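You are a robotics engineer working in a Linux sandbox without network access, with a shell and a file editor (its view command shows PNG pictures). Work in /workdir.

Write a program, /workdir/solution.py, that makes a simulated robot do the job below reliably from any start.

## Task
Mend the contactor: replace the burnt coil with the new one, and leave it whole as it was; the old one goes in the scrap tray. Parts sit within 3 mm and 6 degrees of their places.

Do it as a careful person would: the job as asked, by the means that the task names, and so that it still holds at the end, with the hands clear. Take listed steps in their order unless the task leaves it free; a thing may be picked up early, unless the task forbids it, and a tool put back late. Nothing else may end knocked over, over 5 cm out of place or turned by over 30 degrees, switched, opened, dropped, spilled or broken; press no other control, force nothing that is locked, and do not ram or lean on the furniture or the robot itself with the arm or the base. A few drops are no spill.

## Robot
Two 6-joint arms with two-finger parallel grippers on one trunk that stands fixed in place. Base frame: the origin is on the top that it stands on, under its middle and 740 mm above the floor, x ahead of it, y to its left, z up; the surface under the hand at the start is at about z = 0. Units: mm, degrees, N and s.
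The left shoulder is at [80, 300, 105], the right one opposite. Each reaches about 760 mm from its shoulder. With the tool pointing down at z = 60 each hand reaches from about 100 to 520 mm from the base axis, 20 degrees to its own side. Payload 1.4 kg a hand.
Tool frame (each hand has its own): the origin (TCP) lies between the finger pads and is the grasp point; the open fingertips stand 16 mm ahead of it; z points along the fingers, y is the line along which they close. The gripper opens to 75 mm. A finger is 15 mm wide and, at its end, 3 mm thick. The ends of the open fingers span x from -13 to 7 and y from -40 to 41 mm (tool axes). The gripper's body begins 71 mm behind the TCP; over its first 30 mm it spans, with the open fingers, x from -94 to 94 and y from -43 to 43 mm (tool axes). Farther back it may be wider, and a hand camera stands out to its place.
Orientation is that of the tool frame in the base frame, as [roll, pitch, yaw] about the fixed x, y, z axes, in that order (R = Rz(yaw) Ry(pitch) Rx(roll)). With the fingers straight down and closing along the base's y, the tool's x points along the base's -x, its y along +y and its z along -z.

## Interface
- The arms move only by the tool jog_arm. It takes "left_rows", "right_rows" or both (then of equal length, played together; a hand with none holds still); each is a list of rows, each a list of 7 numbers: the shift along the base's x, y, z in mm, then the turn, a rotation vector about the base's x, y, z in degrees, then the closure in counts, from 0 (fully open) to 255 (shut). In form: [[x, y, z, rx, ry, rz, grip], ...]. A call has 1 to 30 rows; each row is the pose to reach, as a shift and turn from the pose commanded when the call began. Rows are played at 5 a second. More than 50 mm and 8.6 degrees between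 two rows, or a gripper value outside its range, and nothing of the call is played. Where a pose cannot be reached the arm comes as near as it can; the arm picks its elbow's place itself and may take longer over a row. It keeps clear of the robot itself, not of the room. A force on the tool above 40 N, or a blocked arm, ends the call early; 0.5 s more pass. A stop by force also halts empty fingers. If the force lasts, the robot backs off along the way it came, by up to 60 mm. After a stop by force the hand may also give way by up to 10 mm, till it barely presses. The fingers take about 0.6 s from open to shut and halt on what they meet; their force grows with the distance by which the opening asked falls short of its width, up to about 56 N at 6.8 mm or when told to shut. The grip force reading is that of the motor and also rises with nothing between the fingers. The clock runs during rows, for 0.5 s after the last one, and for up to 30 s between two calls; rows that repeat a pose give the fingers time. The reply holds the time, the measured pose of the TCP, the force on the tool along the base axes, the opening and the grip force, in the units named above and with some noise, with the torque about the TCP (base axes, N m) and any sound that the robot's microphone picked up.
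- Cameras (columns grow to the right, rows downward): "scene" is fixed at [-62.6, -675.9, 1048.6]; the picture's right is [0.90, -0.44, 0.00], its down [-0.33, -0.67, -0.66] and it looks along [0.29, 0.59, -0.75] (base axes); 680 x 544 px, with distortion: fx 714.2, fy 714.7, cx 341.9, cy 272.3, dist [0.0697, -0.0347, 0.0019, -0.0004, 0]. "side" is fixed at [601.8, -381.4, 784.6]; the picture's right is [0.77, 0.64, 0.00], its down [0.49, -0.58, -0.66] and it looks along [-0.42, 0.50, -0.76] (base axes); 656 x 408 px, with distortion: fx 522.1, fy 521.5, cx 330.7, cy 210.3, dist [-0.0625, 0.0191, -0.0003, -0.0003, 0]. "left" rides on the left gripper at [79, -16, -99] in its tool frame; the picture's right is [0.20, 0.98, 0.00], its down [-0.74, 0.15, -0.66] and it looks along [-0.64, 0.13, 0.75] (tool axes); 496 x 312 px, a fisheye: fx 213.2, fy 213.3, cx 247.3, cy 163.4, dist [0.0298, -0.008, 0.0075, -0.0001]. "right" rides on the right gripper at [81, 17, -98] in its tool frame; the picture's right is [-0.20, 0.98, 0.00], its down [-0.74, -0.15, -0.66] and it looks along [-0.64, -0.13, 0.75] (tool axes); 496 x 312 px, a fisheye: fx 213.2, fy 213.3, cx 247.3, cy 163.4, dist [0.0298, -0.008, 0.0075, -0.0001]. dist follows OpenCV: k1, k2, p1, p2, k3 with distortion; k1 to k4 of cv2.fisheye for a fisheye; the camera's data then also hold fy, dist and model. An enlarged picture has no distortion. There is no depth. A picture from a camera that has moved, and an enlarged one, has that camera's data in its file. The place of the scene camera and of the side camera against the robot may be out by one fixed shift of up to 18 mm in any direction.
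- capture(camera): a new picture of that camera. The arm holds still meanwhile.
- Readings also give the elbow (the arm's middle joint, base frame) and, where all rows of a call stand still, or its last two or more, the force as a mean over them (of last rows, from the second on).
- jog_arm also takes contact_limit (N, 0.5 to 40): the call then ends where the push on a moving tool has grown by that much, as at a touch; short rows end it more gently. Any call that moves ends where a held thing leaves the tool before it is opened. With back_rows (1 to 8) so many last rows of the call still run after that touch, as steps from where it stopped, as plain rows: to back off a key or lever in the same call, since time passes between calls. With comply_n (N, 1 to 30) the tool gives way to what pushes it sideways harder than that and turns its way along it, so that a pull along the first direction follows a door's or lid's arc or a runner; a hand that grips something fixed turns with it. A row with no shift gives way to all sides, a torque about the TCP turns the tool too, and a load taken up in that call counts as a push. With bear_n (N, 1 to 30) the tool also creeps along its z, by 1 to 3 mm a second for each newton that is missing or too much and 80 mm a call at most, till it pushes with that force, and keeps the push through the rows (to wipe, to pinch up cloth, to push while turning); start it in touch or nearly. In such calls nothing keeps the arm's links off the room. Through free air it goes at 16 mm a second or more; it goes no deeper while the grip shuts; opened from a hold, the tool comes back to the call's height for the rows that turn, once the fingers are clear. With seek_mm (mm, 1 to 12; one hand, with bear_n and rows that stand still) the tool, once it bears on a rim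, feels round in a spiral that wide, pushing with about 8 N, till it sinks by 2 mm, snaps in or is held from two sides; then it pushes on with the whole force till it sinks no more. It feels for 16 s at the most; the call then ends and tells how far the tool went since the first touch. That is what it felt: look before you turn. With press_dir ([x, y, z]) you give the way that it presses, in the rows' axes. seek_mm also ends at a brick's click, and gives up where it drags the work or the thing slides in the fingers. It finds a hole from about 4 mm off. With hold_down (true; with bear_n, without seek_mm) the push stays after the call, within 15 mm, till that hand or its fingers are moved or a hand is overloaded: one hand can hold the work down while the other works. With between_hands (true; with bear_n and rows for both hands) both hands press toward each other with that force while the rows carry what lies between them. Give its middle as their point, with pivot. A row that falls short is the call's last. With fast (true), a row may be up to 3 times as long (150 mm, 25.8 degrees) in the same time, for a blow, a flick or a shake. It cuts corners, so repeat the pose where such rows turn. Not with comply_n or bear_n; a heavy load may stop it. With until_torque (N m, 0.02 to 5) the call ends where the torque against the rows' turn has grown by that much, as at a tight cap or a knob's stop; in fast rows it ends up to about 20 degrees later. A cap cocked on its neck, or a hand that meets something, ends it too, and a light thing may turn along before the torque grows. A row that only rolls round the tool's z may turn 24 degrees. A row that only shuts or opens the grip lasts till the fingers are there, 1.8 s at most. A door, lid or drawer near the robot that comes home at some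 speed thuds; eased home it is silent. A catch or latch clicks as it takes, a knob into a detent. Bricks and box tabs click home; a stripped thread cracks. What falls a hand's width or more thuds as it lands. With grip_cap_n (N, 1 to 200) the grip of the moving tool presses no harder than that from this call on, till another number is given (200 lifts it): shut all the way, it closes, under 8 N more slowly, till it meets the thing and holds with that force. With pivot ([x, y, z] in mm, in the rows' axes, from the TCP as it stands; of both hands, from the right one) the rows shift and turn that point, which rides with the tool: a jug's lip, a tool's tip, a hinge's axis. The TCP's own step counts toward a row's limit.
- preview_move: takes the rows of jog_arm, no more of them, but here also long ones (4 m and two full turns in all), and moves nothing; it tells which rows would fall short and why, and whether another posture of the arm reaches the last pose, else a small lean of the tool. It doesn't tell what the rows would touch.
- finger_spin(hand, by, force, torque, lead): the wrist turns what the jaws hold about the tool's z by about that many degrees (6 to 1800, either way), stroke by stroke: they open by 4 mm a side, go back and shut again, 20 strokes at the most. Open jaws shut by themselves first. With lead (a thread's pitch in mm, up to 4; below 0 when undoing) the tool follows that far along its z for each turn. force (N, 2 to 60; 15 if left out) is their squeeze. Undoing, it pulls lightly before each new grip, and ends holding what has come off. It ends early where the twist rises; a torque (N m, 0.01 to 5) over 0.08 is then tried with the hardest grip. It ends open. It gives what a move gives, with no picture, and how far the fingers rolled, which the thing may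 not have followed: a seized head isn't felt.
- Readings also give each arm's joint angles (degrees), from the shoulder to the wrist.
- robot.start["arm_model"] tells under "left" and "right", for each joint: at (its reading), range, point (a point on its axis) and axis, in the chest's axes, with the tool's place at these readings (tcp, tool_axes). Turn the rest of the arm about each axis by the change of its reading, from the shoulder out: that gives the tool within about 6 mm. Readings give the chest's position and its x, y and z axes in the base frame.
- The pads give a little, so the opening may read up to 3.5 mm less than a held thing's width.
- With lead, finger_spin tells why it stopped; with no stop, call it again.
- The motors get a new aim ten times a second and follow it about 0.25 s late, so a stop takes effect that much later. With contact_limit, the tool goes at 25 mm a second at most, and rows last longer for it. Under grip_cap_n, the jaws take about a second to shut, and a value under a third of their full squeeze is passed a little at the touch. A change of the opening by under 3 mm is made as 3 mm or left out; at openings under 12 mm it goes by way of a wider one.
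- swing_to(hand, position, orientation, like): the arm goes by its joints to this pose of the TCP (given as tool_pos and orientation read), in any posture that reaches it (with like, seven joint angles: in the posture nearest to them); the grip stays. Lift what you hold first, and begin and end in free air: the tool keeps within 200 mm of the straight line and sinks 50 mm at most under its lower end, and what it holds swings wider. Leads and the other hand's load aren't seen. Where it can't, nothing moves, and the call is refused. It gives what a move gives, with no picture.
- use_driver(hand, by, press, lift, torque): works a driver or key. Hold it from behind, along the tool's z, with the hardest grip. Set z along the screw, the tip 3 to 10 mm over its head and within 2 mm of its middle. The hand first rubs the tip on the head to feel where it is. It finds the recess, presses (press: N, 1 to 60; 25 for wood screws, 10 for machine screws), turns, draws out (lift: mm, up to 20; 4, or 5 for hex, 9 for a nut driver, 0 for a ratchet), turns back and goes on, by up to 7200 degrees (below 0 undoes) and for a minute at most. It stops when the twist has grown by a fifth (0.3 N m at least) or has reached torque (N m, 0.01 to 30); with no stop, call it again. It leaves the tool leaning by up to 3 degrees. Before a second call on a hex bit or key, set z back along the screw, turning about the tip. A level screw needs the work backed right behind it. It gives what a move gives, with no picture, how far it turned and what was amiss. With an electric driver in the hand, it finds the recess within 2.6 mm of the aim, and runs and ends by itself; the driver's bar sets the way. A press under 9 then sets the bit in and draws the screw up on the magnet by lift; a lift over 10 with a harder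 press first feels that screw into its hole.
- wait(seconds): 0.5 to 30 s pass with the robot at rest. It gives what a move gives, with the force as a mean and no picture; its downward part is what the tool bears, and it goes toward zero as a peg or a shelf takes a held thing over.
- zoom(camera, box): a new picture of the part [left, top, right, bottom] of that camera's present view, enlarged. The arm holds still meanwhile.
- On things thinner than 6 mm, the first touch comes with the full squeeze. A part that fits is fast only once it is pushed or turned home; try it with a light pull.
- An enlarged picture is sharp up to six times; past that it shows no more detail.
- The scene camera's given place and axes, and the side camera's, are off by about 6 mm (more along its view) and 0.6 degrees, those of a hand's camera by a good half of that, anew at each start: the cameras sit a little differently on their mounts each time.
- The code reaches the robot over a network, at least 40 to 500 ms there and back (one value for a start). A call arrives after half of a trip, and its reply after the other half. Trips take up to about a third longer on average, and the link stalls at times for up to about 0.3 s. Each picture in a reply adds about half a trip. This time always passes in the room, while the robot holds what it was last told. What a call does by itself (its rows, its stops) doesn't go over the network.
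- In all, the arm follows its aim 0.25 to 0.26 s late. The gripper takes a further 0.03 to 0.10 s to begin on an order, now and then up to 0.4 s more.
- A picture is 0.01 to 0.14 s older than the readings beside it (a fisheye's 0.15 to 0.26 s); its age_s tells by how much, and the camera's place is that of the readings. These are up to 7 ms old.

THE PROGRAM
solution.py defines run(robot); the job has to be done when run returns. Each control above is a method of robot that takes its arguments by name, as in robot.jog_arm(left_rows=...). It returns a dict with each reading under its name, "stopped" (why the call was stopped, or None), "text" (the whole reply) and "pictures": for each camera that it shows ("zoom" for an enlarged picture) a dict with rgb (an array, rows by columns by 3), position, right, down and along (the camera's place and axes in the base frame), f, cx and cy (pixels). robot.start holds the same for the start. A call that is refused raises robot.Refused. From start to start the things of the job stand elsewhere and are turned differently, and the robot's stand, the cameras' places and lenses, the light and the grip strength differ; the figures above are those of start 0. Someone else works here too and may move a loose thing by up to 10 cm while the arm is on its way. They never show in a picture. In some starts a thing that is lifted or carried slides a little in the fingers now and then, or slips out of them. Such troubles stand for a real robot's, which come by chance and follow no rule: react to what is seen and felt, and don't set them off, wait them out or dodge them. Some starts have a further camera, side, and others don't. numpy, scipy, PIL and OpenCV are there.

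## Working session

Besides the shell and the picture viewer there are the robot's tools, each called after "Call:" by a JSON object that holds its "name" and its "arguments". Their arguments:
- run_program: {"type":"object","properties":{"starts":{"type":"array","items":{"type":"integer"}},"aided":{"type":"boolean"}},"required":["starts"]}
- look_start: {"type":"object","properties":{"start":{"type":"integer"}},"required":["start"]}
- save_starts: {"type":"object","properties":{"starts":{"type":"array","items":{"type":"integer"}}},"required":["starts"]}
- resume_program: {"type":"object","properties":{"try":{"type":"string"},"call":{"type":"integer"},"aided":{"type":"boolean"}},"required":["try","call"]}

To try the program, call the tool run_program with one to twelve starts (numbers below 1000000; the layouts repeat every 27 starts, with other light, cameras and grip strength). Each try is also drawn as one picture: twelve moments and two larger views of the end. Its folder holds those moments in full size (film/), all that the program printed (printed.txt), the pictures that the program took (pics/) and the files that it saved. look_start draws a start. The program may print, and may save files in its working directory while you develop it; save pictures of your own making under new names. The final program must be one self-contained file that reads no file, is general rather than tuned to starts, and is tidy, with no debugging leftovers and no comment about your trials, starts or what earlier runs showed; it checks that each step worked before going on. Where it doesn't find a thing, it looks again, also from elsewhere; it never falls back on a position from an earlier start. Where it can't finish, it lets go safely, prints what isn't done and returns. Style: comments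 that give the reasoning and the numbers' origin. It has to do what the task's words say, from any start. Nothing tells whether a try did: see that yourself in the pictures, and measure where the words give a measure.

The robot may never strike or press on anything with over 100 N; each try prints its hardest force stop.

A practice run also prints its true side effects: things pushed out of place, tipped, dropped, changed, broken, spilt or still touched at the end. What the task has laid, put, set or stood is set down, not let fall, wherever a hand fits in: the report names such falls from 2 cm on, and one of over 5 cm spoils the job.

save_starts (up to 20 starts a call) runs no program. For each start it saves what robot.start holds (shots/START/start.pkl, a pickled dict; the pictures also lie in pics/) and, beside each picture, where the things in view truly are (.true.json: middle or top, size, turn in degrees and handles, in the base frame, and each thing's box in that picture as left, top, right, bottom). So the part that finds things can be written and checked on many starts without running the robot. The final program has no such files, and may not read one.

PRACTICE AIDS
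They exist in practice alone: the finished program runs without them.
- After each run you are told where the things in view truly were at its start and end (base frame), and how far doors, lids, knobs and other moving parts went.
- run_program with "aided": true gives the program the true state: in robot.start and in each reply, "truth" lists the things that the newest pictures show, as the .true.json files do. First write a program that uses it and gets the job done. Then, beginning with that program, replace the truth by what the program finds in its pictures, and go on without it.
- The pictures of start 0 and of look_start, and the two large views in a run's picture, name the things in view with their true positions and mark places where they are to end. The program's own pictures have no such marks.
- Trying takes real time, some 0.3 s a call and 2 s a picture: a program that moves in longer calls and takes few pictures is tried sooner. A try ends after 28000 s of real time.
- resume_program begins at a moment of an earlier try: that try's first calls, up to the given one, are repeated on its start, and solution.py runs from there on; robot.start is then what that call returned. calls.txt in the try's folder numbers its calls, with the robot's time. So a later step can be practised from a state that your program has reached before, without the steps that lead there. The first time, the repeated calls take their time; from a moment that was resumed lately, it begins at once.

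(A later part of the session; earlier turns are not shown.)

```bash
cd /workdir && cat src/e_hand.py; cat runs/050_start1012/printed.txt runs/050_start1018/printed.txt runs/050_start1026/printed.txt
```

```text
# ----------------------------------------------------------------------------------------------
# A hand. Its readings are off by up to a centimetre and some degrees, so every sight of a known
# thing feeds a Kalman filter that holds the errors of the arm's foot, its joints and its tool.
# ----------------------------------------------------------------------------------------------

ERROR_SPREAD = np.r_[4, 4, 4, 1, 1, 1, [2] * 6, 3, 3, 3, 2, 2, 2]  # foot, joints, tool: 2 to 6 degrees in all
PLAY = 0.12  # degrees of backlash in a joint, which no reading shows
# Degrees by which each joint's command lies beyond it when it has turned down, and up (from the readings).
# The shoulder's friction grows with its load; its figures hold with the tool 330 mm out.
FRICTION = np.array([(-0.4, -1.0, -0.7, -0.45, -0.45, -0.4), (0.4, 0.55, 0.4, 0.45, 0.5, 0.45)])
STIFFNESS = np.array([70, 65, 70, 15, 15, 15])  # N m a radian: the force readings against the joints' lag
SEARCH = (6, 6, 5, 7, 7, 8)  # mm and degrees: how near a sliding match comes, however free the thing is
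SHOULDER = np.eye(6)[1]
FULL_OPENING = 75.0
NARROW = 12  # mm; opened no more than this, the fingers hide least


class Trouble(Exception):
    """A step did not go as planned; the caller looks afresh and tries again."""


def aimed(position, pitch=0.0, yaw=0.0):
    """The tool pointing down, then pitched forward and turned about the vertical."""
    return shift(*position) @ spin(0, 0, yaw) @ spin(0, 180 - pitch, 0)


class Hand:
    def __init__(self, robot, name, side):
        self.robot, self.name, self.side = robot, name, side
        self.arm = Kinematics(robot.start, name)
        # The elbow is straight at about 15 degrees; past 131 the hand can meet its own arm (preview_move tells so).
        self.arm.limits[2] = 28, 131
        self.note(robot.start)
        self.command, self.grip = self.read, 0
        self.lens = WideView(robot.start["pictures"][name])
        self.listed_mount = self.mount = inv(self.read) @ self.lens.T
        self.error, self.doubt, self.q_seen = np.zeros(18), np.diag(ERROR_SPREAD ** 2.0), self.q
        self.friction = FRICTION
        self.mat = np.array(MAT, float)  # the mat's colour to this camera
        self.load, self.hold = None, None  # the part that it holds, and that part's pose in the tool's frame

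    def note(self, reply):
        turn = Rotation.from_euler("xyz", reply[self.name + "_orientation"], degrees=True)
        self.read = pose(turn.as_matrix(), reply[self.name + "_tool_pos"])
        self.q = self.arm.joints(self.read)
        self.width = reply[self.name + "_grip_width"]
        self.force = np.array(reply[self.name + "_contact_force"])

    # -- where it truly is

    def tool_at(self, q, error=None):
        error = self.error if error is None else error
        return twist(error[:6]) @ self.arm.forward(q + error[6:12]) @ twist(error[12:])

    def joints_for(self, tools):
        return self.arm.joints(inv(twist(self.error[:6])) @ tools @ inv(twist(self.error[12:]))) - self.error[6:12]

    def slack(self, q):
        """Degrees to the nearest joint limit; negative where out of reach."""
        return np.minimum(q - self.arm.limits[:, 0], self.arm.limits[:, 1] - q).min(-1)

    def within_limits(self, q, spare=1):
        """At its limit the wrist stops, and the tool pitches forward instead."""
        return np.clip(q, self.arm.limits[:, 0] + spare, self.arm.limits[:, 1] - spare)

    @property
    def tool(self):
        return self.tool_at(self.q)

    @property
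    def camera(self):
        return self.tool @ self.mount

    @property
    def skin(self):
        """Points on the fingers and the load, in the tool's frame."""
        fingers = finger_points(round(self.width))[::2]
        return np.vstack([fingers, apply(self.hold, self.load.skin)]) if self.load else fingers

    # -- seeing

    def zoom(self, points):
        """An enlarged view of these points of the room, no finer than the shapes are known: 4 pixels a mm."""
        X = apply(inv(self.camera), points)
        picture = self.robot.zoom(camera=self.name, box=self.lens.box_for(X))["pictures"]["zoom"]
        return self.placed(View(picture, np.clip(4 * X[:, 2].mean() / picture["f"], 0.3, 1)))

    def faces(self, point):
        return bool(self.lens.shows(apply(inv(self.camera), point)))

    def capture(self):
        view = self.placed(WideView(self.robot.capture(camera=self.name)["pictures"][self.name]))
        colours = view.smooth[:view.rgb.shape[0] // 2].reshape(-1, 3)  # the near half, where the mat prevails
        bluish = colours[(colours[:, 2] > 1.2 * colours[:, 0]) & (colours[:, 2] > 50)]
        if len(bluish) > 0.15 * len(colours):
            self.mat = np.median(bluish, axis=0)
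        return view

    def placed(self, view):
        """Takes the reading that comes with a picture, and gives the picture its true place."""
        self.read = view.T @ inv(self.listed_mount)
        self.q = self.arm.joints(self.read)
        # What the filter leaves out (backlash, flex) grows with the way that a joint has gone.
        way = np.abs(self.q - self.q_seen)
        self.doubt[6:12, 6:12] += np.diag(PLAY ** 2 + (0.012 * way) ** 2)
        view.T, self.q_seen = self.camera, self.q
        return view

    def find_mount(self):
        """The camera sits about 4 mm and 0.4 degrees off its listed place; the open fingers show where.

        Anything may lie behind them, so nothing is asked of it but that it is lighter than they are.
        """
        fingers, behind = finger_shape(self.width), Shape([block(both(2000), both(2000), (500, 501), WHITE)], step=1000)
        view = self.zoom(apply(self.tool, fingers.points))
        fit = Fit(view, fingers, inv(self.listed_mount), [4, 4, 4, 0.4, 0.4, 0.4], [(behind, np.eye(4))],
                  about=self.listed_mount, wide=2)
        if fit.quality > CERTAIN:
            self.mount = inv(fit.T)
        return fit.quality > CERTAIN

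    def in_front(self):
        """Fingers and load, as they stand before the camera."""
        scene = [(finger_shape(round(self.width)), inv(self.mount))]
        return scene + ([(self.load.shape, inv(self.mount) @ self.hold)] if self.load else [])

    def measure(self, view, shape, T, freedom, others, seen=None):
        """Fits a shape that should stand at T, give or take its freedom (six spreads, in the room's axes).

        The search begins where it should appear, or where it was `seen` before the camera a moment ago.
        """
        about = inv(T) @ shift(*apply(T, shape.middle))
        guess = inv(self.camera) @ T
        cameras = [self.tool_at(self.q, self.error + step) @ self.mount for step in 0.01 * np.eye(18)]
        J = np.array([untwist(inv(camera @ guess @ about) @ T @ about) for camera in cameras]).T / 0.01
        spread, searched = (J @ self.doubt @ J.T + np.diag(np.square(free))
                            for free in (freedom, np.minimum(freedom, SEARCH)))
        scene = self.in_front() + [(other, inv(self.camera) @ place) for other, place in others]
        far = np.sqrt(np.trace(searched[:3, :3])) > 4
        fit = Fit(view, shape, guess if seen is None else seen, np.linalg.cholesky(searched), scene, about, 1 + far)
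        gain = self.doubt @ J.T @ np.linalg.inv(spread)
        fit.error = self.error + gain @ untwist(inv(guess @ about) @ fit.T @ about)
        fit.doubt = self.doubt - gain @ (spread - np.linalg.inv(np.linalg.inv(spread) + fit.information)) @ gain.T
        fit.place = self.tool_at(self.q, fit.error) @ self.mount @ fit.T
        return fit

    def believe(self, fit):
        self.error, self.doubt = fit.error, (fit.doubt + fit.doubt.T) / 2

    def anchor(self, move):
        """Moves the hand's idea of the room along the table, and leaves that much open till the next sight."""
        self.error[:6] = untwist(move @ twist(self.error[:6]))
        self.doubt[:6, :6] += np.diag(np.square([15, 15, 0, 0, 0, 2]))

    # -- moving

    def play(self, poses, **options):
        """Sends these poses (as the readings count them) as rows. Returns why it was stopped, if it was."""
        steps = np.vstack([line(a, b, 45, 8) for a, b in zip([self.command, *poses], poses)])
        for first in range(0, len(steps), 30):
            batch = steps[first:first + 30]
            rows = [[*map(float, between(self.command, T)), self.grip] for T in batch]
            self.reply = self.robot.jog_arm(**{self.name + "_rows": rows}, **options)
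            self.note(self.reply)
            stop = self.reply["stopped"] or ("out of reach" if "out of reach" in self.reply["text"] else None)
            self.command = self.read if stop else batch[-1]
            # A joint's reading is off by some degrees, so its end may come sooner than the model says.
            for joint in set(re.findall(r"joint ([1-6]) at its end", self.reply["text"])):
                self.arm.limits[int(joint) - 1] += 4, -4
            if stop:
                return stop
        return None

    def loading(self, q):
        """The factor on each joint's friction in these postures."""
        out = np.linalg.norm((self.arm.forward(q)[..., :3, 3] - self.arm.points[0])[..., :2], axis=-1)
        return 1 + np.multiply.outer(np.maximum(out / 330, 0.5) - 1, SHOULDER)

    def driven(self, q, sense=0):
        """What to command so that the joints, turning in this sense, come to q.

        With no sense a joint rests in the middle of its dead band, where it does not creep.
        """
        low, high = self.friction
        return self.arm.forward(q + self.loading(q) * (high + low + sense * (high - low)) / 2)

    def follow(self, path, pace, free=True):
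        """Goes through these joint angles at `pace` mm a row, and rests. A free move tells about the friction."""
        corners = np.vstack([self.q, path])
        tools = self.arm.forward(corners)
        way = np.r_[0, np.cumsum([max(size(d[:3]), 4 * size(d[3:]), 1e-6) for d in map(between, tools, tools[1:])])]
        count = int(np.ceil(1.3 * way[-1] / pace))
        k = np.arange(count + 1) / count
        eased = way[-1] * (k - 0.12 * np.sin(2 * np.pi * k))
        rows = np.array([np.interp(eased, way, joint) for joint in corners.T]).T
        sense = np.sign(np.diff(rows, axis=0)) * (np.ptp(corners, axis=0) > 0.07)
        led = self.driven(rows[1:], sense)
        stop = self.play([*led, led[-1], led[-1], self.driven(rows[-1])])
        if stop:
            raise Trouble(stop)
        if free:
            self.learn(rows[0], rows[-1], sense[-1])

    def learn(self, start, aim, sense):
        """Half of a joint's miss is chance, half is friction. One that has not moved needs more than its miss."""
        miss = aim - self.q
        if miss[3] > 1.5 and self.q[3] > self.arm.limits[3, 1] - 10:  # that is not friction but the wrist's end
            self.arm.limits[3, 1] = self.q[3]
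            return
        stuck = (sense * (self.q - start) < 0.3 * sense * (aim - start)) & (sense * miss > 0.12)
        telling = (sense != 0) | (np.abs(miss) > 0.3)
        change = np.where(stuck, miss + 0.12 * sense, 0.5 * miss * telling) / self.loading(aim)
        low, high = np.clip(self.friction + change * np.array([sense <= 0, sense >= 0]), -3, 3)
        self.friction = np.array([np.where(sense > 0, np.minimum(low, high - 0.4), low),
                                  np.where(sense < 0, np.maximum(high, low + 0.4), high)])
        if np.abs(self.friction).max() > 2.9:  # friction alone stays under 2 degrees
            raise Trouble("something is in the hand's way")

    def straight(self, goal, pace=8.0, free=True):
        """Goes along a straight line to a true pose; returns by how much it fell short."""
        path = self.joints_for(line(self.tool, goal))
        if self.slack(path).min() < min(self.slack(self.q), 0) - 4:
            raise Trouble("out of reach")
        self.follow(self.within_limits(path, -1), pace, free)
        return between(self.tool, goal)

    def rise(self, height):
        """Goes straight up to this height. With the wrist at its limit, it pitches forward about its load's foot."""
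        foot = (self.tool @ self.hold if self.load else self.tool)[:3, 3]
        axis = np.cross(level(foot - self.arm.points[0]), UP)
        pitched = np.array([turned(self.tool, foot, pitch * axis) for pitch in np.arange(0, 20, 0.25)])
        steps = [self.joints_for(raised(pitched, lift)) for lift in np.arange(3, height - self.tool[2, 3] + 2, 3)]
        path = [q[self.slack(q) > 1][0] for q in steps if self.slack(q).max() > 1]
        if path:
            self.follow(path, pace=6, free=False)

    def nudge(self, goal, point):
        """A small move that must be exact at this point of the room; repeated while the readings say that it helps.

        Each joint that moves comes to rest some 0.15 degrees off by chance. So only those are moved that
        leave the least error to be expected, with height and tilt counting less than the place.
        """
        weight = 1 / np.array([0.4, 0.4, 1.2, 1.0, 1.0, 0.7])

        def change(T):
            return weight * untwist(shift(*-point) @ T @ inv(self.tool) @ shift(*point))

        def outcome(joints):
            step = np.linalg.lstsq(J * joints, wanted, rcond=1e-6)[0]
            return size(wanted - J @ step) ** 2 + size(0.15 * J * joints) ** 2, list(step)
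        if size(change(goal) / weight) > 9:
            self.straight(goal, pace=5)
        for attempt in range(4):
            J, wanted = np.array([change(T) for T in self.tool_at(self.q + 0.01 * np.eye(6))]).T / 0.01, change(goal)
            expected, step = min(outcome(joints) for joints in product((0, 1), repeat=6) if any(joints))
            if attempt and expected > size(wanted) ** 2 - 1.5 or size(wanted / weight) > 12:
                break
            self.follow([self.q + step], pace=4)

    def lower(self, most, push=10):
        """Lets the tool down by `most` mm, or till it is held back by `push` mm (0.7 N each); returns whether it was.

        Near the table the shoulder alone moves it about straight down, and more evenly than several joints would.
        """
        q, top = self.q, self.tool[2, 3]
        step = SHOULDER / (top - self.tool_at(q + SHOULDER)[2, 3])
        for depth in np.arange(3, most + push + 4, 3):
            stop = self.play([self.driven(q + depth * step, SHOULDER)] * 2)
            if stop:
                raise Trouble(stop)
            sunk = top - self.tool[2, 3]
            if sunk > most or depth - sunk > push:
                break
        self.relax()
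        return sunk <= most

    def leads(self, force):
        """By how much the joints' commands must run ahead for this force (a vector) and nothing else.

        A command that merely lies beyond the tool also twists it, which jams a part in its guides.
        """
        lever = np.degrees(self.tool_at(self.q + 0.01 * np.eye(6))[:, :3, 3] - self.tool[:3, 3]) / 0.01 / 1000
        return np.degrees(lever @ force / STIFFNESS)

    def bear(self, force):
        """Pulls or pushes with this force. Returns why it was stopped, if it was."""
        return self.play([self.driven(self.q + self.leads(force))] * 2)

    def pull_out(self, height):
        """Lifts the load by this much; returns False if it sticks. A tight part needs up to 25 N.

        While it sticks, arm and pads stretch by 0.17 mm a newton; once it is free, the tool jumps by 0.8 or more.
        """
        start = self.tool
        self.straight(raised(start, 7), pace=4, free=False)
        for force in range(6, 39, 3):
            if self.tool[2, 3] > start[2, 3] + 2 + force / 4:
                return self.straight(raised(start, height), pace=6, free=False)[2] < 20
            stop = self.bear(min(force, 33) * UP)  # the arm stops itself at 40 N
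            if stop:
                raise Trouble(stop)
        return False

    def feel_round(self):
        """Bears down with 4 N and goes round a spiral, out to 3 mm and back, so that a part on a rim drops in."""
        turn = np.linspace(0, 3.5, 50)
        radius = np.minimum(turn, 6 * (3.5 - turn))
        tools = [shift(r * np.cos(a), r * np.sin(a), 0) @ self.tool for r, a in zip(radius, 2 * np.pi * turn)]
        self.follow(self.joints_for(np.array(tools)) + self.leads(-4 * UP), pace=2, free=False)
        self.relax()

    def relax(self):
        """Takes the command back to where the tool is, so that it no longer pushes."""
        self.play([self.driven(self.q)])

    def open(self, width=FULL_OPENING):
        self.grip, self.load = int(round(255 * (1 - min(width / FULL_OPENING, 1)))), None
        self.play([self.command] * 2)

    def shut(self, force):
        self.grip = 255
        self.play([self.command] * 6, grip_cap_n=force)


The contactor is mended, and the burnt coil is in the scrap tray.
The contactor is mended, and the burnt coil is in the scrap tray.
Giving up (the spring was not found). Not done: spring into its seat, carrier into its seat, cover into its seat.
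```

```bash
cd /workdir && sed -n 296,316p runs/050_start1026/calls.txt | cut -c1-260; cat v/p0.py | head -60; ls v | tail -40
```

```text
296 496.7 s zoom
297 498.3 s jog_arm
298 498.3 s zoom
299 499.6 s jog_arm
300 500.5 s jog_arm
301 501.5 s jog_arm
302 502.2 s jog_arm
303 503.2 s jog_arm
304 504.1 s jog_arm
305 505.1 s jog_arm
306 506.1 s jog_arm
307 507.0 s jog_arm
308 508.0 s jog_arm
309 508.7 s jog_arm
310 508.8 s zoom
311 510.2 s jog_arm
312 513.4 s jog_arm
313 513.5 s zoom
314 513.8 s zoom
315 518.3 s zoom
316 524.9 s zoom
import numpy as np
def run(robot):
    def show(r,what):
        z=robot.zoom(camera='scene',box=BOX)
        print(what,r['left_grip_width'],r['left_tool_pos'],r['left_contact_force'],r['stopped'],[(t['name'][-7:],t['centre'],t['yaw'],t.get('tilt'),t.get('foot_top_z')) for t in z['truth'] if t['name'] in('return spring','contact carrier')])
    def go(what,z,g,n=2,**k): show(robot.jog_arm(left_rows=[[0,0,z,0,0,0,g]]*n,**k),what)
    p=robot.capture(camera='scene')['pictures']['scene']
    d=np.array([300,80,60])-p['position'];z=d@np.array(p['along']);u=p['cx']+p['f']*(d@np.array(p['right']))/z;v=p['cy']+p['f']*(d@np.array(p['down']))/z
    BOX=[int(u-40),int(v-40),int(u+40),int(v+40)]
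    show(robot.wait(seconds=0.5),'before')
    steps(robot,go)
lib49.py
m0.png
moves3.pkl
moves6.pkl
newlib.py
o1.txt
o2.txt
old
p.png
p0.py
p1.txt
p2.txt
probe.py
rl.txt
route2.pkl
route3.pkl
route5.pkl
sf0.pkl
sf1.pkl
springphoto.py
src21
src23
src25
src26
st115.pkl
state123.pkl
state139.pkl
state150.pkl
state172.pkl
state175.pkl
state180.pkl
t35_026_start11.txt
t35_026_start13.txt
t35_026_start15.txt
t35_026_start16.txt
t35_026_start17.txt
t35_026_start18.txt
t35_026_start19.txt
t35_026_start4.txt
t35_026_start9.txt
```

```bash
cd /workdir && cat src/f_bench.py
```

```text
# ----------------------------------------------------------------------------------------------
# The bench: what stands where, and how things are found on it.
# ----------------------------------------------------------------------------------------------

CELL = 4  # mm; the chart of the table covers what the hands can reach and the leaflet behind it
CELLS = np.stack(np.meshgrid(np.arange(70, 760, CELL), np.arange(-620, 620, CELL), [0.0], indexing="ij"), -1)[:, :, 0]
FIXED = (0.05, 0.05, 0.05, 0.02, 0.02, 0.02)  # freedom of the bolted base, in mm and degrees
SEATED = (1.5, 1.5, 1.5, 2, 2, 3)
STANDING = (4, 4, 0.7, 0.7, 0.7, 5)
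LOOSE = (200, 200, 0.5, 0.3, 0.3, 90)  # anywhere on the table: it tells the hand its height and tilt, but no more
ASKEW = (200, 200, 50, 90, 90, 90)
PAD = np.array([-4.0, 0, 6])  # the middle of the pads' outer part, in the tool's frame


class Thing:
    """Something on the table. Unless it is known, its pose T is only a guess; in a hand it has none."""

    def __init__(self, name, shape, T=None, bulk=None):
        self.name, self.shape, self.T, self.known = name, shape, T, T is not None
        self.bulk = bulk or [solid for solid in shape.solids if np.ptp(solid.points, axis=0).min() > 1]
        self.rests = [shift(-shape.middle[0], -shape.middle[1], 0)]  # how it may lie, its middle over the origin
        self.radius = size(shape.high - shape.low) / 2

    def put_at(self, T, known=True):
        self.T, self.known = T, known

    def distance(self, points):
        """No more than each point's distance from the thing, and negative inside it."""
        local = self.T[:3, :3].T @ points.reshape(-1, 3).T - (self.T[:3, 3] @ self.T[:3, :3])[:, None]
        gap = np.maximum(self.shape.low[:, None] - local, local - self.shape.high[:, None]).max(0)
        near = gap < 70
        if near.any():
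            close = local[:, near].T
            gap[near] = np.min([solid.distance(close) for solid in self.bulk], axis=0)
        return gap.reshape(points.shape[:-1])

    @property
    def middle(self):
        return apply(self.T, self.shape.middle)

    @property
    def heights(self):
        return apply(self.T, self.shape.hull)[:, 2]

    def grounded(self, turn):
        """The pose with this orientation that touches the table, its middle over the origin."""
        T = pose(turn[:3, :3]) @ shift(*-self.shape.middle)
        return raised(T, -apply(T, self.shape.hull)[:, 2].min())


# A way to hold a part: the line that the fingers close along, as a turn about its z (and a roll towards that),
# the part's width there, and the pads' height on it.
Hold = namedtuple("Hold", "turn width height cost roll", defaults=[0, 0])


class Part(Thing):
    """A loose part.

    seat is the height of its foot in the contactor, and entry how far above that it meets its guides.
    It is best gripped with the hand pitched forward by pitch. It is as good as before when turned by symmetry.
    """

    def __init__(self, name, shape, seat, entry, holds, pitch, force=60, symmetry=180):
        hull = Solid(shape.hull, MAT, outlined=False)
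        super().__init__(name, shape, bulk=[hull])
        self.seat, self.entry, self.force, self.symmetry = seat, entry, force, symmetry
        self.round = not shape.solids
        ways = []
        for hold, back, tilt in product(holds, (0, 180), range(-180, 180, 5)):
            grasp = raised(spin(hold.roll, 0, 0) @ aimed((0, 0, 0), tilt, hold.turn + back) @ shift(*-PAD), hold.height)
            fingers = apply(grasp, finger_points(hold.width + 1))
            if all(solid.distance(fingers).min() > -0.5 for solid in shape.solids):
                ways.append((grasp, hold.width, hold.cost + abs(tilt - pitch) / 10))
        self.grasps, self.widths, self.awkward = map(np.array, zip(*ways))
        steps = [np.linspace(a, b, int((b - a) / 10) + 2) for a, b in zip(shape.low, shape.high)]
        grid = np.stack(np.meshgrid(*steps), -1).reshape(-1, 3)
        self.skin = np.vstack([shape.hull, grid[(hull.distance(grid) < 1) & (hull.distance(grid) > -6)]])
        # It can lie on each face of its hull that its middle stands well over. The spring's two ends are alike.
        for normal in hull.planes[np.argsort(-np.abs(hull.planes[:, :3]).max(1)), :3]:
            turn = Rotation.align_vectors([(0, 0, -1), (1, 0.3, 0)], [normal, (1, 0.3, 0.1)], weights=[1e6, 1])[0]
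            lie = self.grounded(turn.as_matrix())
            new = all(rest[2, :3] @ lie[2, :3] < 0.9 for rest in self.rests) and not (self.round and lean(lie) > 176)
            if new and self.footing(lie) > 0.8:
                self.rests.append(lie)

    def footing(self, lie):
        """How far the part's middle is inside the edge of what it lies on."""
        corners = apply(lie, self.shape.hull)
        return -ConvexHull(corners[corners[:, 2] < 0.2, :2]).equations[:, 2].max()

    def like(self, T, other):
        """The pose T, turned about the part's axis to the other's heading as far as that leaves the part the same."""
        turn = heading(inv(T) @ other)
        return T @ spin(0, 0, turn if self.round else self.symmetry * round(turn / self.symmetry))

    def turn_over(self):
        """Takes it to lie end for end, in the same place."""
        middle = self.shape.middle
        self.T = self.T @ shift(*middle) @ spin(180, 0, 0) @ shift(*-middle)

    def toppling(self, lie):
        """Slants from which it drops onto this lie when let go: 0.65 of the way to where it would fall over."""
        corners = apply(lie, self.shape.hull)
        foot, height = corners[corners[:, 2] < 0.1], apply(lie, self.shape.middle)[2]
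        ways = [v / size(v) for v in np.vstack([lie[:3, :3].T, -lie[:3, :3].T]) * (1, 1, 0) if size(v) > 0.8]
        return [self.grounded(spin(*0.65 * np.degrees(np.arctan2((foot @ v).max(), height)) * np.cross(UP, v)) @ lie)
                for v in ways]


def unlike(seen, colour):
    """0 for pixels of this colour, 1 for clearly different ones. Shade counts for little, hue for much."""
    shade = np.log((seen.sum(-1) + 30) / (np.sum(colour, -1) + 30))
    return 1 - np.exp(-((hue(seen) - hue(np.asarray(colour, float))) ** 2).sum(-1) / 0.07 ** 2 - (shade / 0.9) ** 2)


def patches(mask, least=4):
    """The connected patches of a mask of the chart that are so many cells wide, each as the points of its cells."""
    wide = cv2.morphologyEx(mask.astype(np.uint8), cv2.MORPH_OPEN, np.ones((least, least)))
    count, labels = cv2.connectedComponents(wide)
    return [CELLS[labels == k] for k in range(1, count)]


def box_about(centre, radius, height):
    return np.array([(centre[0] + radius * np.cos(a), centre[1] + radius * np.sin(a), z)
                     for a in np.radians(np.arange(0, 360, 45)) for z in (0, height)])


class Bench:
    def __init__(self):
        # Entries: the core's top is 26 mm over the coil's seat, the coil's ring 3 mm high, the carrier's
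        # middle leg 14 mm long and the cover's guide walls 40 mm high. The pads' heights keep the fingertips
        # over the base's rim and the coil's ring. The wrist can only lift the cover clear when pitched by
        # 20 degrees or more. The costly holds are for a part that has fallen over. A harder squeeze than
        # 20 N can shoot the round spring out of the fingers.
        coil = [Hold(0, 46, 19.5), Hold(90, 38, 19.5)]
        coil += [Hold(hold.turn, hold.width, 28 - hold.height, cost=5, roll=180) for hold in coil]
        spring = [Hold(turn, 30, 17) for turn in range(0, 180, 15)] + [Hold(0, 20, 10, cost=10, roll=90)]
        self.old = Part("burnt coil", OLD_COIL, 20, 26, coil, 20)
        self.new = Part("new coil", NEW_COIL, 20, 26, coil, 20)
        self.spring = Part("spring", SPRING, 48, 3, spring, 15, force=20, symmetry=15)
        self.carrier = Part("carrier", CARRIER, 54, 14, [Hold(0, 40, 31), Hold(90, 62, 14, cost=5)], 15, symmetry=360)
        self.cover = Part("cover", COVER, 24, 40, [Hold(0, 56, 55), Hold(90, 45, 80, cost=5)], 20, symmetry=360)
        self.parts = [self.old, self.new, self.spring, self.carrier, self.cover]
        self.base, self.tray = Thing("base", BASE), Thing("scrap tray", TRAY)
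        # The chart gives the leaflet's place to about 8 mm, so it gets that much more room.
        self.leaflet = Thing("leaflet", Shape([Solid(LEAFLET.hull * (1.08, 1.04, 1.02), WHITE, False)]))
        self.stand = Thing("robot", STAND, np.eye(4))
        self.things = [self.base, self.tray, self.leaflet, self.stand, *self.parts]
        self.clutter = []  # whatever else stands on the table
        self.sights = []  # wide views, each with the hand's mat colour and what that hand had before its camera
        self.bare = np.zeros(CELLS.shape[:2], bool)
        self.marks = None  # the print on the cover's top, as first seen

    def seat(self, part):
        return self.base.T @ shift(0, 0, part.seat)

    def standing(self, but=None):
        return [thing for thing in self.things + self.clutter if thing.T is not None and thing is not but]

    def scene(self, but=None):
        return [(thing.shape, thing.T) for thing in self.things if thing.known and thing is not but]

    def clearance(self, points, but=None):
        return np.min([thing.distance(points) for thing in self.standing(but)], axis=0)

    # -- the chart

    def glance(self, hand):
        self.sights.append((hand.capture(), hand.mat, hand.in_front()))

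    def colours(self, view, mat, height=0):
        """The colour that a view shows at each cell, in the light that makes the mat look as listed."""
        X = apply(inv(view.T), CELLS + (0, 0, height))
        uv = view.pixels(X).astype(np.float32)
        return cv2.remap(view.smooth, uv[..., 0], uv[..., 1], cv2.INTER_LINEAR) * (MAT / mat), view.shows(X), X

    def yellow_patches(self, height):
        """Yellow things in the newest sight, as they would lie at this height."""
        seen, shown, _ = self.colours(*self.sights[-1][:2], height)
        red, green, blue = np.moveaxis(seen, -1, 0)
        yellow = shown & (green > 1.7 * blue + 10) & (np.abs(red / (green + 1) - 1.15) < 0.3)
        return patches(cv2.morphologyEx(yellow.astype(np.uint8), cv2.MORPH_CLOSE, np.ones((3, 3))), least=1)

    def judge(self, view, mat, in_front):
        """The cells that a sight shows as mat, those that no known thing comes near hiding, and its dark spots."""
        seen, shown, X = self.colours(view, mat)
        hidden = np.zeros_like(shown)
        scene = in_front + [(shape, inv(view.T) @ T) for shape, T in self.scene()]
        hidden[shown] = trace(scene, X[shown] / X[shown][:, 2:])[3] >= 0
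        light = np.clip(seen.mean(-1), 0, 255).astype(np.uint8)
        like_mat = (np.linalg.norm(hue(seen) - hue(np.array(MAT)), axis=-1) < 0.04) & (light > 0.4 * np.mean(MAT))
        clear = shown & (cv2.dilate(hidden.astype(np.uint8), np.ones((5, 5))) == 0)
        # Shadows are wide and soft, while the spring is a small dark spot of almost the mat's hue.
        return shown & ~hidden & like_mat, clear, clear & (light < 0.8 * cv2.medianBlur(light, 17))

    def chart(self):
        """Marks the bare mat. Returns the middles of the patches that neither it nor a known thing accounts for."""
        mat, clear, dark = np.sum([self.judge(*sight) for sight in self.sights], axis=0)
        self.bare = (mat > 0) & (dark <= 0.55 * clear)
        # A larger patch is the table's edge, and a farther one is out of the hands' way.
        found = [patch for patch in patches((clear > 0) & ~self.bare)
                 if np.ptp(patch, axis=0).max() < 260 and patch[:, 0].min() < 560]
        # What is not known is taken as 55 mm high, and as a little wider than it shows.
        lumps = [np.vstack([patch + corner for corner in box_about((0, 0), 10, 55)]) for patch in found]
        self.clutter = [Thing("something", Shape([Solid(lump, GREY, False)]), np.eye(4)) for lump in lumps]
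        return [patch.mean(0) for patch in found]

    def strike_out(self, centre, radius):
        self.bare &= np.linalg.norm(CELLS[..., :2] - centre[:2], axis=-1) > radius

    def still_bare(self, hand, centre, radius):
        """Whether the mat is free there, as far as the hand can see past its load."""
        mat, clear, _ = self.judge(hand.capture(), hand.mat, hand.in_front())
        return not patches(clear & ~mat & (np.linalg.norm(CELLS[..., :2] - centre[:2], axis=-1) < radius))

    def place_leaflet(self):
        """Its foot is a rectangle without bare mat inside and with much of it along the front and the ends."""
        best, middle = 0, np.array(self.bare.shape[::-1]) / 2
        depth, length = (int(side / CELL) for side in (LEAFLET.high - LEAFLET.low)[:2])
        for angle in range(-40, 41):
            M = cv2.getRotationMatrix2D(tuple(middle), -angle, 1)
            bare = cv2.warpAffine(self.bare.astype(np.float32), M, self.bare.shape[::-1])
            inner, outer = (cv2.boxFilter(bare, -1, (length + 2 * band, depth + 2 * band), normalize=False,
                                          borderType=cv2.BORDER_CONSTANT) for band in (0, 3))
            score = outer - 2 * inner
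            if score.max() > best:
                row, column = np.unravel_index(score.argmax(), score.shape)
                column, row = cv2.invertAffineTransform(M) @ (column, row, 1)
                best = score.max()
                self.leaflet.put_at(shift(*(CELLS[0, 0] + (CELL * row, CELL * column, 0))) @ spin(0, 0, angle))

    # -- single things

    def cover_turn(self, hand, T):
        """The half turn, or none, that puts the cover's pose T right; only its terminal marks tell the ends apart.

        Their picture matches the first one by about 0.95 the same way round, and by 0.77 the other way.
        """
        top = apply(T, np.stack(np.meshgrid(np.linspace(-22, 22, 111), np.linspace(-27, 27, 136), [89]), -1)[:, :, 0])
        view = hand.zoom(top.reshape(-1, 3))
        uv = view.pixels(apply(inv(view.T), top)).astype(np.float32)
        light = cv2.remap(view.smooth[..., 1], uv[..., 0], uv[..., 1], cv2.INTER_LINEAR) + 1
        ink = np.minimum(cv2.GaussianBlur(light, (0, 0), 1) / cv2.GaussianBlur(light, (0, 0), 5), 1)
        ink[:, 32:-32] = 1  # the window in the middle is the same either way
        if self.marks is None:
            self.marks = ink[4:-4, 4:-4]  # which leaves 1.6 mm to slide
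        same, other = (cv2.matchTemplate(np.rot90(ink, k).copy(), self.marks, cv2.TM_CCOEFF_NORMED).max()
                       for k in (0, 2))
        return spin(0, 0, 180 * (other > max(same + 0.05, 0.7)))

    def coil_reversed(self, hand):
        """Whether the new coil is seen to lie the other way round than it was fitted; its edges hardly tell.

        Only the flange with the ring has brass terminals. Their blue is 0.3 of their red, and the flange's 0.9.
        """
        view = hand.zoom(apply(self.new.T, NEW_COIL.hull))
        T = inv(view.T) @ self.new.T
        facing = -T[:3, 2] @ T[:3, 3] / size(T[:3, 3])  # above 0 where that flange is towards the camera
        X = apply(T, [(x, y, 28 * (facing > 0)) for x in (-2, 0, 2) for y in (-20.3, 20.3)])
        scene = hand.in_front() + [(shape, inv(view.T) @ place) for shape, place in self.scene(but=self.new)]
        uv = view.pixels(X[trace(scene, X / X[:, 2:])[0] > X[:, 2]])
        red, _, blue = view.smooth[tuple(np.rint(uv[view.inside(uv)]).astype(int).T[::-1])].T
        return abs(facing) > 0.35 and len(red) > 3 and (np.sum(blue < 0.6 * red) > 1) != (facing > 0)

    def measure(self, hand, view, thing, T, freedom, seen=None):
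        """Fits a thing near the pose T.

        A wrong turn of the spring about its axis misplaces it by up to 3 mm and yet fits fairly. So twelve
        are tried, and the present one has a start of eight edge points, which is about the scatter.
        """
        turns = [spin(0, 0, turn) for turn in range(0, 360 if thing is self.spring else 1, 30)]
        fits = [hand.measure(view, thing.shape, T @ turn, freedom, self.scene(but=thing),
                             None if seen is None else seen @ turn) for turn in turns]
        return max(fits, key=lambda fit: fit.closeness + 8 / (fit.count + 1) * (fit is fits[0]))

    def lies(self, thing, centre):
        """Lists of the ways in which a thing may lie near a point, likeliest first, each with its freedom."""
        def headed(rests, step):
            return [spin(0, 0, turn) @ rest for rest in rests for turn in range(0, 360, step)]
        yield headed(thing.rests[:1], 15), LOOSE
        if isinstance(thing, Part) and thing.T is not None:
            # It may have come down on the contactor, at any height and tilted a little.
            near = size((centre - self.base.middle)[:2]) < 150
            tilts = (0, 0), (20, 0), (-20, 0), (0, 20), (0, -20)
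            slants = [spin(x, y, z) @ thing.T for x, y in tilts for z in (-25, 0, 25)]
            yield [raised(thing.grounded(T), z) for T in slants for z in range(0, 101 if near else 1, 16)], ASKEW
            yield headed(thing.rests[1:], 20), ASKEW
            if near:
                yield [raised(T, z) for T in headed(thing.rests, 30) for z in (20, 42, 64)], ASKEW

    def can_lie(self, thing, T):
        """Whether a thing could stay in this pose, give or take 10 mm. The leaflet's drawings fit only in mid-air."""
        if not isinstance(thing, Part):
            return True
        skin = apply(T, thing.skin)
        if skin[:, 2].min() < -10 or self.leaflet.distance(skin).min() < -20:
            return False
        gaps = [other.distance(skin) for other in self.things if other.T is not None and other is not thing]
        props = skin[np.min(gaps, axis=0) < 10] - apply(T, thing.shape.middle)
        # Off the table, what it touches must lie on all sides of its middle.
        return skin[:, 2].min() < 10 or len(props) > 0 and (props @ box_about((0, 0), 1, 0).T).max(0).min() > -5

    def recognise(self, hand, thing, centre, reach, lists):
        """Looks for a thing within reach of a point, in these lies. Returns a fit, or None.

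        Its picture in each lie is slid over a close view; the best few matches are then fitted.
        """
        n, others = 124, self.scene(but=thing)
        top = max(thing.shape.high[2], 0 if thing.T is None else thing.heights.max())
        view = hand.zoom(box_about(centre, reach + 0.7 * thing.radius, top))
        seen = cv2.resize(view.smooth, (n, n), interpolation=cv2.INTER_AREA) * (MAT / hand.mat)
        grid = np.stack(np.meshgrid(np.arange(n), np.arange(n)), -1).reshape(-1, 2)
        uv = (grid + 0.5) * view.rgb.shape[1::-1] / n - 0.5
        rays = view.rays(uv)
        depth, behind, _, _ = trace([(shape, inv(view.T) @ T) for shape, T in others] + hand.in_front(), rays)
        # For each pixel: how high up the known thing is that it shows, and how ill that explains its colour.
        cover = view.T[2, 3] + np.minimum(depth, 1e4) * np.minimum(rays @ view.T[2, :3], -1e-3)
        unexplained = unlike(seen, behind.reshape(n, n, 3))

        @lru_cache(maxsize=None)
        def gain(colour, height):
            """What each pixel gains by this colour; 0.2 is allowed for the perspective, which changes as it slides."""
            return ((unexplained - unlike(seen, colour) + 0.2) * (cover.reshape(n, n) < height)).astype(np.float32)

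        def match(lie):
            middle = np.r_[centre[:2], apply(lie, thing.shape.middle)[2]]
            anchor = np.abs(uv - view.pixels(apply(inv(view.T), middle))).sum(1).argmin()
            places = view.on_level(uv, middle[2])
            _, colours, _, hit = trace([(thing.shape, inv(view.T) @ shift(*centre[:2], 0) @ lie)], rays)
            score = np.zeros((n, n))
            for colour in map(tuple, np.unique(colours[hit == 0], axis=0)):
                mask = ((colours == colour).all(1) & (hit == 0)).reshape(n, n).astype(np.float32)
                score += cv2.filter2D(gain(WIRES if colour == STEEL else colour, round(middle[2]) + 8), -1, mask,
                                      anchor=(int(anchor % n), int(anchor // n)), borderType=cv2.BORDER_CONSTANT)
            score = np.where(np.linalg.norm(places - middle, axis=1) < reach, score.ravel(), 0)
            return score.max() * (score.max() > 0.1 * (hit == 0).sum()), shift(*places[score.argmax(), :2], 0) @ lie

        def candidates():
            # A part that has slid down into the contactor shows too little to be matched, so its way is tried first.
            if isinstance(thing, Part) and thing.T is not None and size((thing.middle - self.base.T[:3, 3])[:2]) < 40:
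                yield [raised(thing.like(self.seat(thing), thing.T), z) for z in range(0, thing.entry + 4, 4)], SEATED
            for lies, freedom in lists:
                count = max(8, len(lies) // 6) if freedom is ASKEW else 4  # a box looks much the same on any side
                matches = sorted(map(match, lies), key=lambda found: -found[0])[:count]
                yield [T for score, T in matches if score > 0], freedom
        # The carrier's iron mirrors the mat, which hides a quarter of its edges when it lies on its side or back.
        best, needed = None, SURE - 0.05 * (thing is self.carrier)
        for places, freedom in candidates():
            fits = [hand.measure(view, thing.shape, T, freedom, others) for T in places]
            fit = max((fit for fit in fits if self.can_lie(thing, fit.place)), key=lambda fit: fit.merit, default=None)
            if fit and fit.quality > GOOD:
                close = hand.zoom(apply(hand.camera @ fit.T, thing.shape.hull))
                for _ in range(2):
                    fit = self.measure(hand, close, thing, fit.place, freedom, seen=fit.T)
                if fit.quality > needed and self.can_lie(thing, fit.place) and fit.beats(best):
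                    best = fit
            if best and best.quality > CERTAIN:
                break
        return best
```

```bash
cd /workdir && cat src/b_models.py; sed -n 1,40p src/a_geometry.py; cat v/devsol.py
```

```text
# ----------------------------------------------------------------------------------------------
# The things of the job. Sizes are measured from enlarged pictures of the parts (to about 0.3 mm);
# colours are how they look in even light. Each part's origin is the middle of its foot, z up, and
# x runs as in the contactor, whose fault label lies towards -x.
# ----------------------------------------------------------------------------------------------

MAT = (105, 150, 185)
PLATE, YELLOW, BLACK, GREY, WHITE = (205, 205, 205), (225, 205, 60), (58, 58, 62), (160, 168, 178), (235, 235, 232)
IRON, RED, COPPER, BLUE, FINGER = (85, 95, 105), (215, 65, 60), (175, 85, 35), (60, 80, 220), (70, 70, 72)
STEEL, TAB = (140, 144, 148), (150, 35, 15)  # the carrier's copper tabs mirror its red block
WIRES = (78, 96, 108)  # the spring from afar, where its wire, its shade and the mat run together
PRINT = 0.05  # a label is a very thin solid
TRAY_FLOOR = 5


def base_solids():
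    """The bolted plate with the housing's lower half: rim, two guide walls, the fixed core."""
    solids = [block((-75, 60), both(65), (0, 8), PLATE, top=1.5),
              block((-70, -52), both(40), (8, 8 + PRINT), YELLOW),
              block(both(41.7), both(27.5), (8, 20), BLACK),
              block(both(6), both(10), (20, 46), IRON, top=1.5)]
    for s in (-1, 1):
        solids += [block(side(s, 39, 42), both(28), (20, 24), BLACK),
                   block(both(39), side(s, 25, 28), (20, 24), BLACK),
                   block(side(s, 32.5, 38.5), both(24.5), (20, 64), BLACK, top=2),
                   block(side(s, 24, 31), both(10), (20, 46), IRON)]
        solids += [block(side(s, 26, 32.5), side(t, 10.6, 14.6), (20, 64), BLACK, top=1.4) for t in (-1, 1)]
    return solids


def cover_solids():
    solids = [block(both(42), both(28), (0, 70), GREY, top=0.8),
              block(both(22.5), both(28), (70, 89), WHITE, top=0.8),
              block(both(5.5), both(8), (89, 89 + PRINT), BLACK)]
    for s in (-1, 1):
        solids += [block(side(s, 42, 42 + PRINT), (y - 5, y + 5), (52, 60), BLACK) for y in (-17, 0, 17)]
        solids += [disc(s * 32.5, y, 5.75, (70, 70 + PRINT), BLACK) for y in (-17, 0, 17)]
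        solids += [block(both(28), side(s, 28, 28 + PRINT), (23.5, 55.5), PLATE)]
    return solids


def carrier_solids():
    solids = [block(both(31), both(9.5), (14, 22.8), IRON),
              block(both(5.5), both(9.5), (0, 14), IRON, foot=2),
              block(both(16), both(20), (14.3, 46), RED, top=1.5, foot=1.5),
              block(both(3.5), both(5.8), (46, 50), BLUE, top=0.5)]
    for s in (-1, 1):
        solids += [block(side(s, 24, 31), both(9.5), (0, 14), IRON, foot=1.5)]
        for y in (-13.5, 0, 13.5):
            solids += [block(side(s, 16, 27), (y - 4, y + 4), (31, 32.2), TAB), disc(s * 22.7, y, 3, (29.2, 31), PLATE)]
    return solids


def coil_solids(bobbin, winding, label, terminal):
    a = np.radians(np.arange(25) * 15)
    solids = [block(both(19), both(23), z, bobbin) for z in ((0, 3), (25, 28))]
    solids += [Solid([(s * (12.1 + 6.5 * np.cos(t)), r * (15.2 + 6.5 * np.sin(t)), z)
                      for s in (-1, 1) for r in (-1, 1) for t in a[:7:2] for z in (3, 25)], winding)]
    solids += [block(both(6.6), both(10.6), z, 0.45 * np.array(bobbin)) for z in ((28, 28 + PRINT), (-PRINT, 0))]
    solids += [Solid([(r * np.cos(t), r * np.sin(t), z) for t in a[k:k + 2] for r in (16, 18.2) for z in (28, 31)],
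                     bobbin) for k in range(24)]
    for s in (-1, 1):
        solids += [block(side(s, 18.6, 18.6 + PRINT), both(10), (9, 20), label),
                   block(both(4), side(s, 18.2, 22), (28, 28.3), terminal)]
    return solids


def tray_solids():
    solids = [block(both(66), both(51), (0, TRAY_FLOOR), YELLOW)]
    for s in (-1, 1):
        solids += [block(side(s, 66, 70), both(55), (0, 35), YELLOW), block(both(66), side(s, 51, 55), (0, 35), YELLOW)]
    return solids


@lru_cache(maxsize=None)
def finger_shape(width):
    """Both fingers in the tool's frame at this opening. The pad's end runs from x = -7.5 to 4.6."""
    def section(s, z, thick):
        k, pad = (16 - z) / 51, width / 2 + 0.03 * (16 - z)
        front, back = 4.6 + 2.3 * k, -7.5 - 40.3 * k
        return [(front, s * pad, z), (back, s * pad, z), (front, s * (pad + thick), z),
                (back / 2, s * (pad + thick / 2), z)]
    solids = [Solid(section(s, *a) + section(s, *b), FINGER) for s in (-1, 1)
              for a, b in (((16, 3.6), (-10, 6.3)), ((-10, 6.3), (-45, 18.1)))]
    for s in (-1, 1):
        root = section(s, -45, 18.1) + section(s, -55, 23) + section(s, -66, 20)
        heel = [(-98, s * (width / 2 + y), z) for y in (2, 23) for z in (-52, -66)]
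        solids += [Solid(root, FINGER), Solid([p for p in root if p[0] < 0] + heel, FINGER)]
    solids.append(block((-94, 0), both(45), (-101, -66), FINGER, outlined=False))
    return Shape(solids, keep=lambda p: (p[:, 2] > -36) & (np.abs(p[:, 2] + 10) > 0.01))


@lru_cache(maxsize=None)
def finger_points(width):
    """Points along the fingers' edges, every 4 mm towards the tips and every 12 mm at the roots."""
    points = Shape(finger_shape(width).solids, step=4).points
    return points[(points[:, 2] > -44) | (np.arange(len(points)) % 3 == 0)]


BASE = Shape(base_solids())
COVER = Shape(cover_solids())
CARRIER = Shape(carrier_solids())
NEW_COIL = Shape(coil_solids(WHITE, COPPER, YELLOW, (200, 165, 60)))
OLD_COIL = Shape(coil_solids((115, 80, 58), (55, 52, 52), (175, 120, 55), BLACK))
SPRING = Helix(13.8, 0.95, 20, 5, 0.7, STEEL)
TRAY = Shape(tray_solids(), step=3)
WHOLE = Shape(BASE.solids + [solid.placed(shift(0, 0, 24)) for solid in COVER.solids])
LEAFLET = Shape([Solid([(x, y, z) for x, z in ((-97, 0), (97, 0), (30, 265)) for y in both(210)], WHITE, False)])
# The robot's own mast and the plates under its arms, with 10 mm to spare.
STAND = Shape([disc(0, 0, 58, (0, 90), BLACK), disc(0, 0, 40, (90, 900), BLACK)]
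              + [block((10, 110), side(s, 190, 410), (0, 20), BLACK) for s in (-1, 1)], step=100)


"""Mends the contactor: takes off cover, carrier and spring, puts the burnt coil into the scrap tray and the
new one in its place, and builds the rest up again in the leaflet's order till the cover snaps on.

The parts go into their guides with about a millimetre of play, while the arms' readings are off by ten times
that. So everything is measured with the hand cameras, by fitting the known shapes' edges to enlarged pictures,
and each part is steered to its place with the work and the part in the same picture.

There is no fixed sequence of moves. Each round looks at where the parts were last seen and takes or puts the
one that is due, so a part that has slipped or been moved is searched for and then treated like any other.
"""

import re
from collections import namedtuple
from functools import lru_cache
from itertools import chain, product

import cv2
import numpy as np
from numpy.linalg import inv
from scipy.sparse.csgraph import dijkstra
from scipy.spatial import ConvexHull
from scipy.spatial.transform import Rotation


# ----------------------------------------------------------------------------------------------
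# Poses are 4 x 4 matrices, in mm; angles are in degrees.
# ----------------------------------------------------------------------------------------------

UP = np.array([0.0, 0, 1])


def pose(R=np.eye(3), p=(0, 0, 0)):
    T = np.eye(4)
    T[:3, :3], T[:3, 3] = R, p
    return T


def shift(x, y, z):
    return pose(p=(x, y, z))

import sys;sys.path.insert(0,'/workdir')
from dev2 import *
def run(robot):
    spy=Spy(robot)
    try: Job(spy).run()
    except End: print('CUT by the dev watchdog')
    finally: spy.dump();log('real',time.time()-spy.t0,'cpu',time.process_time())
```

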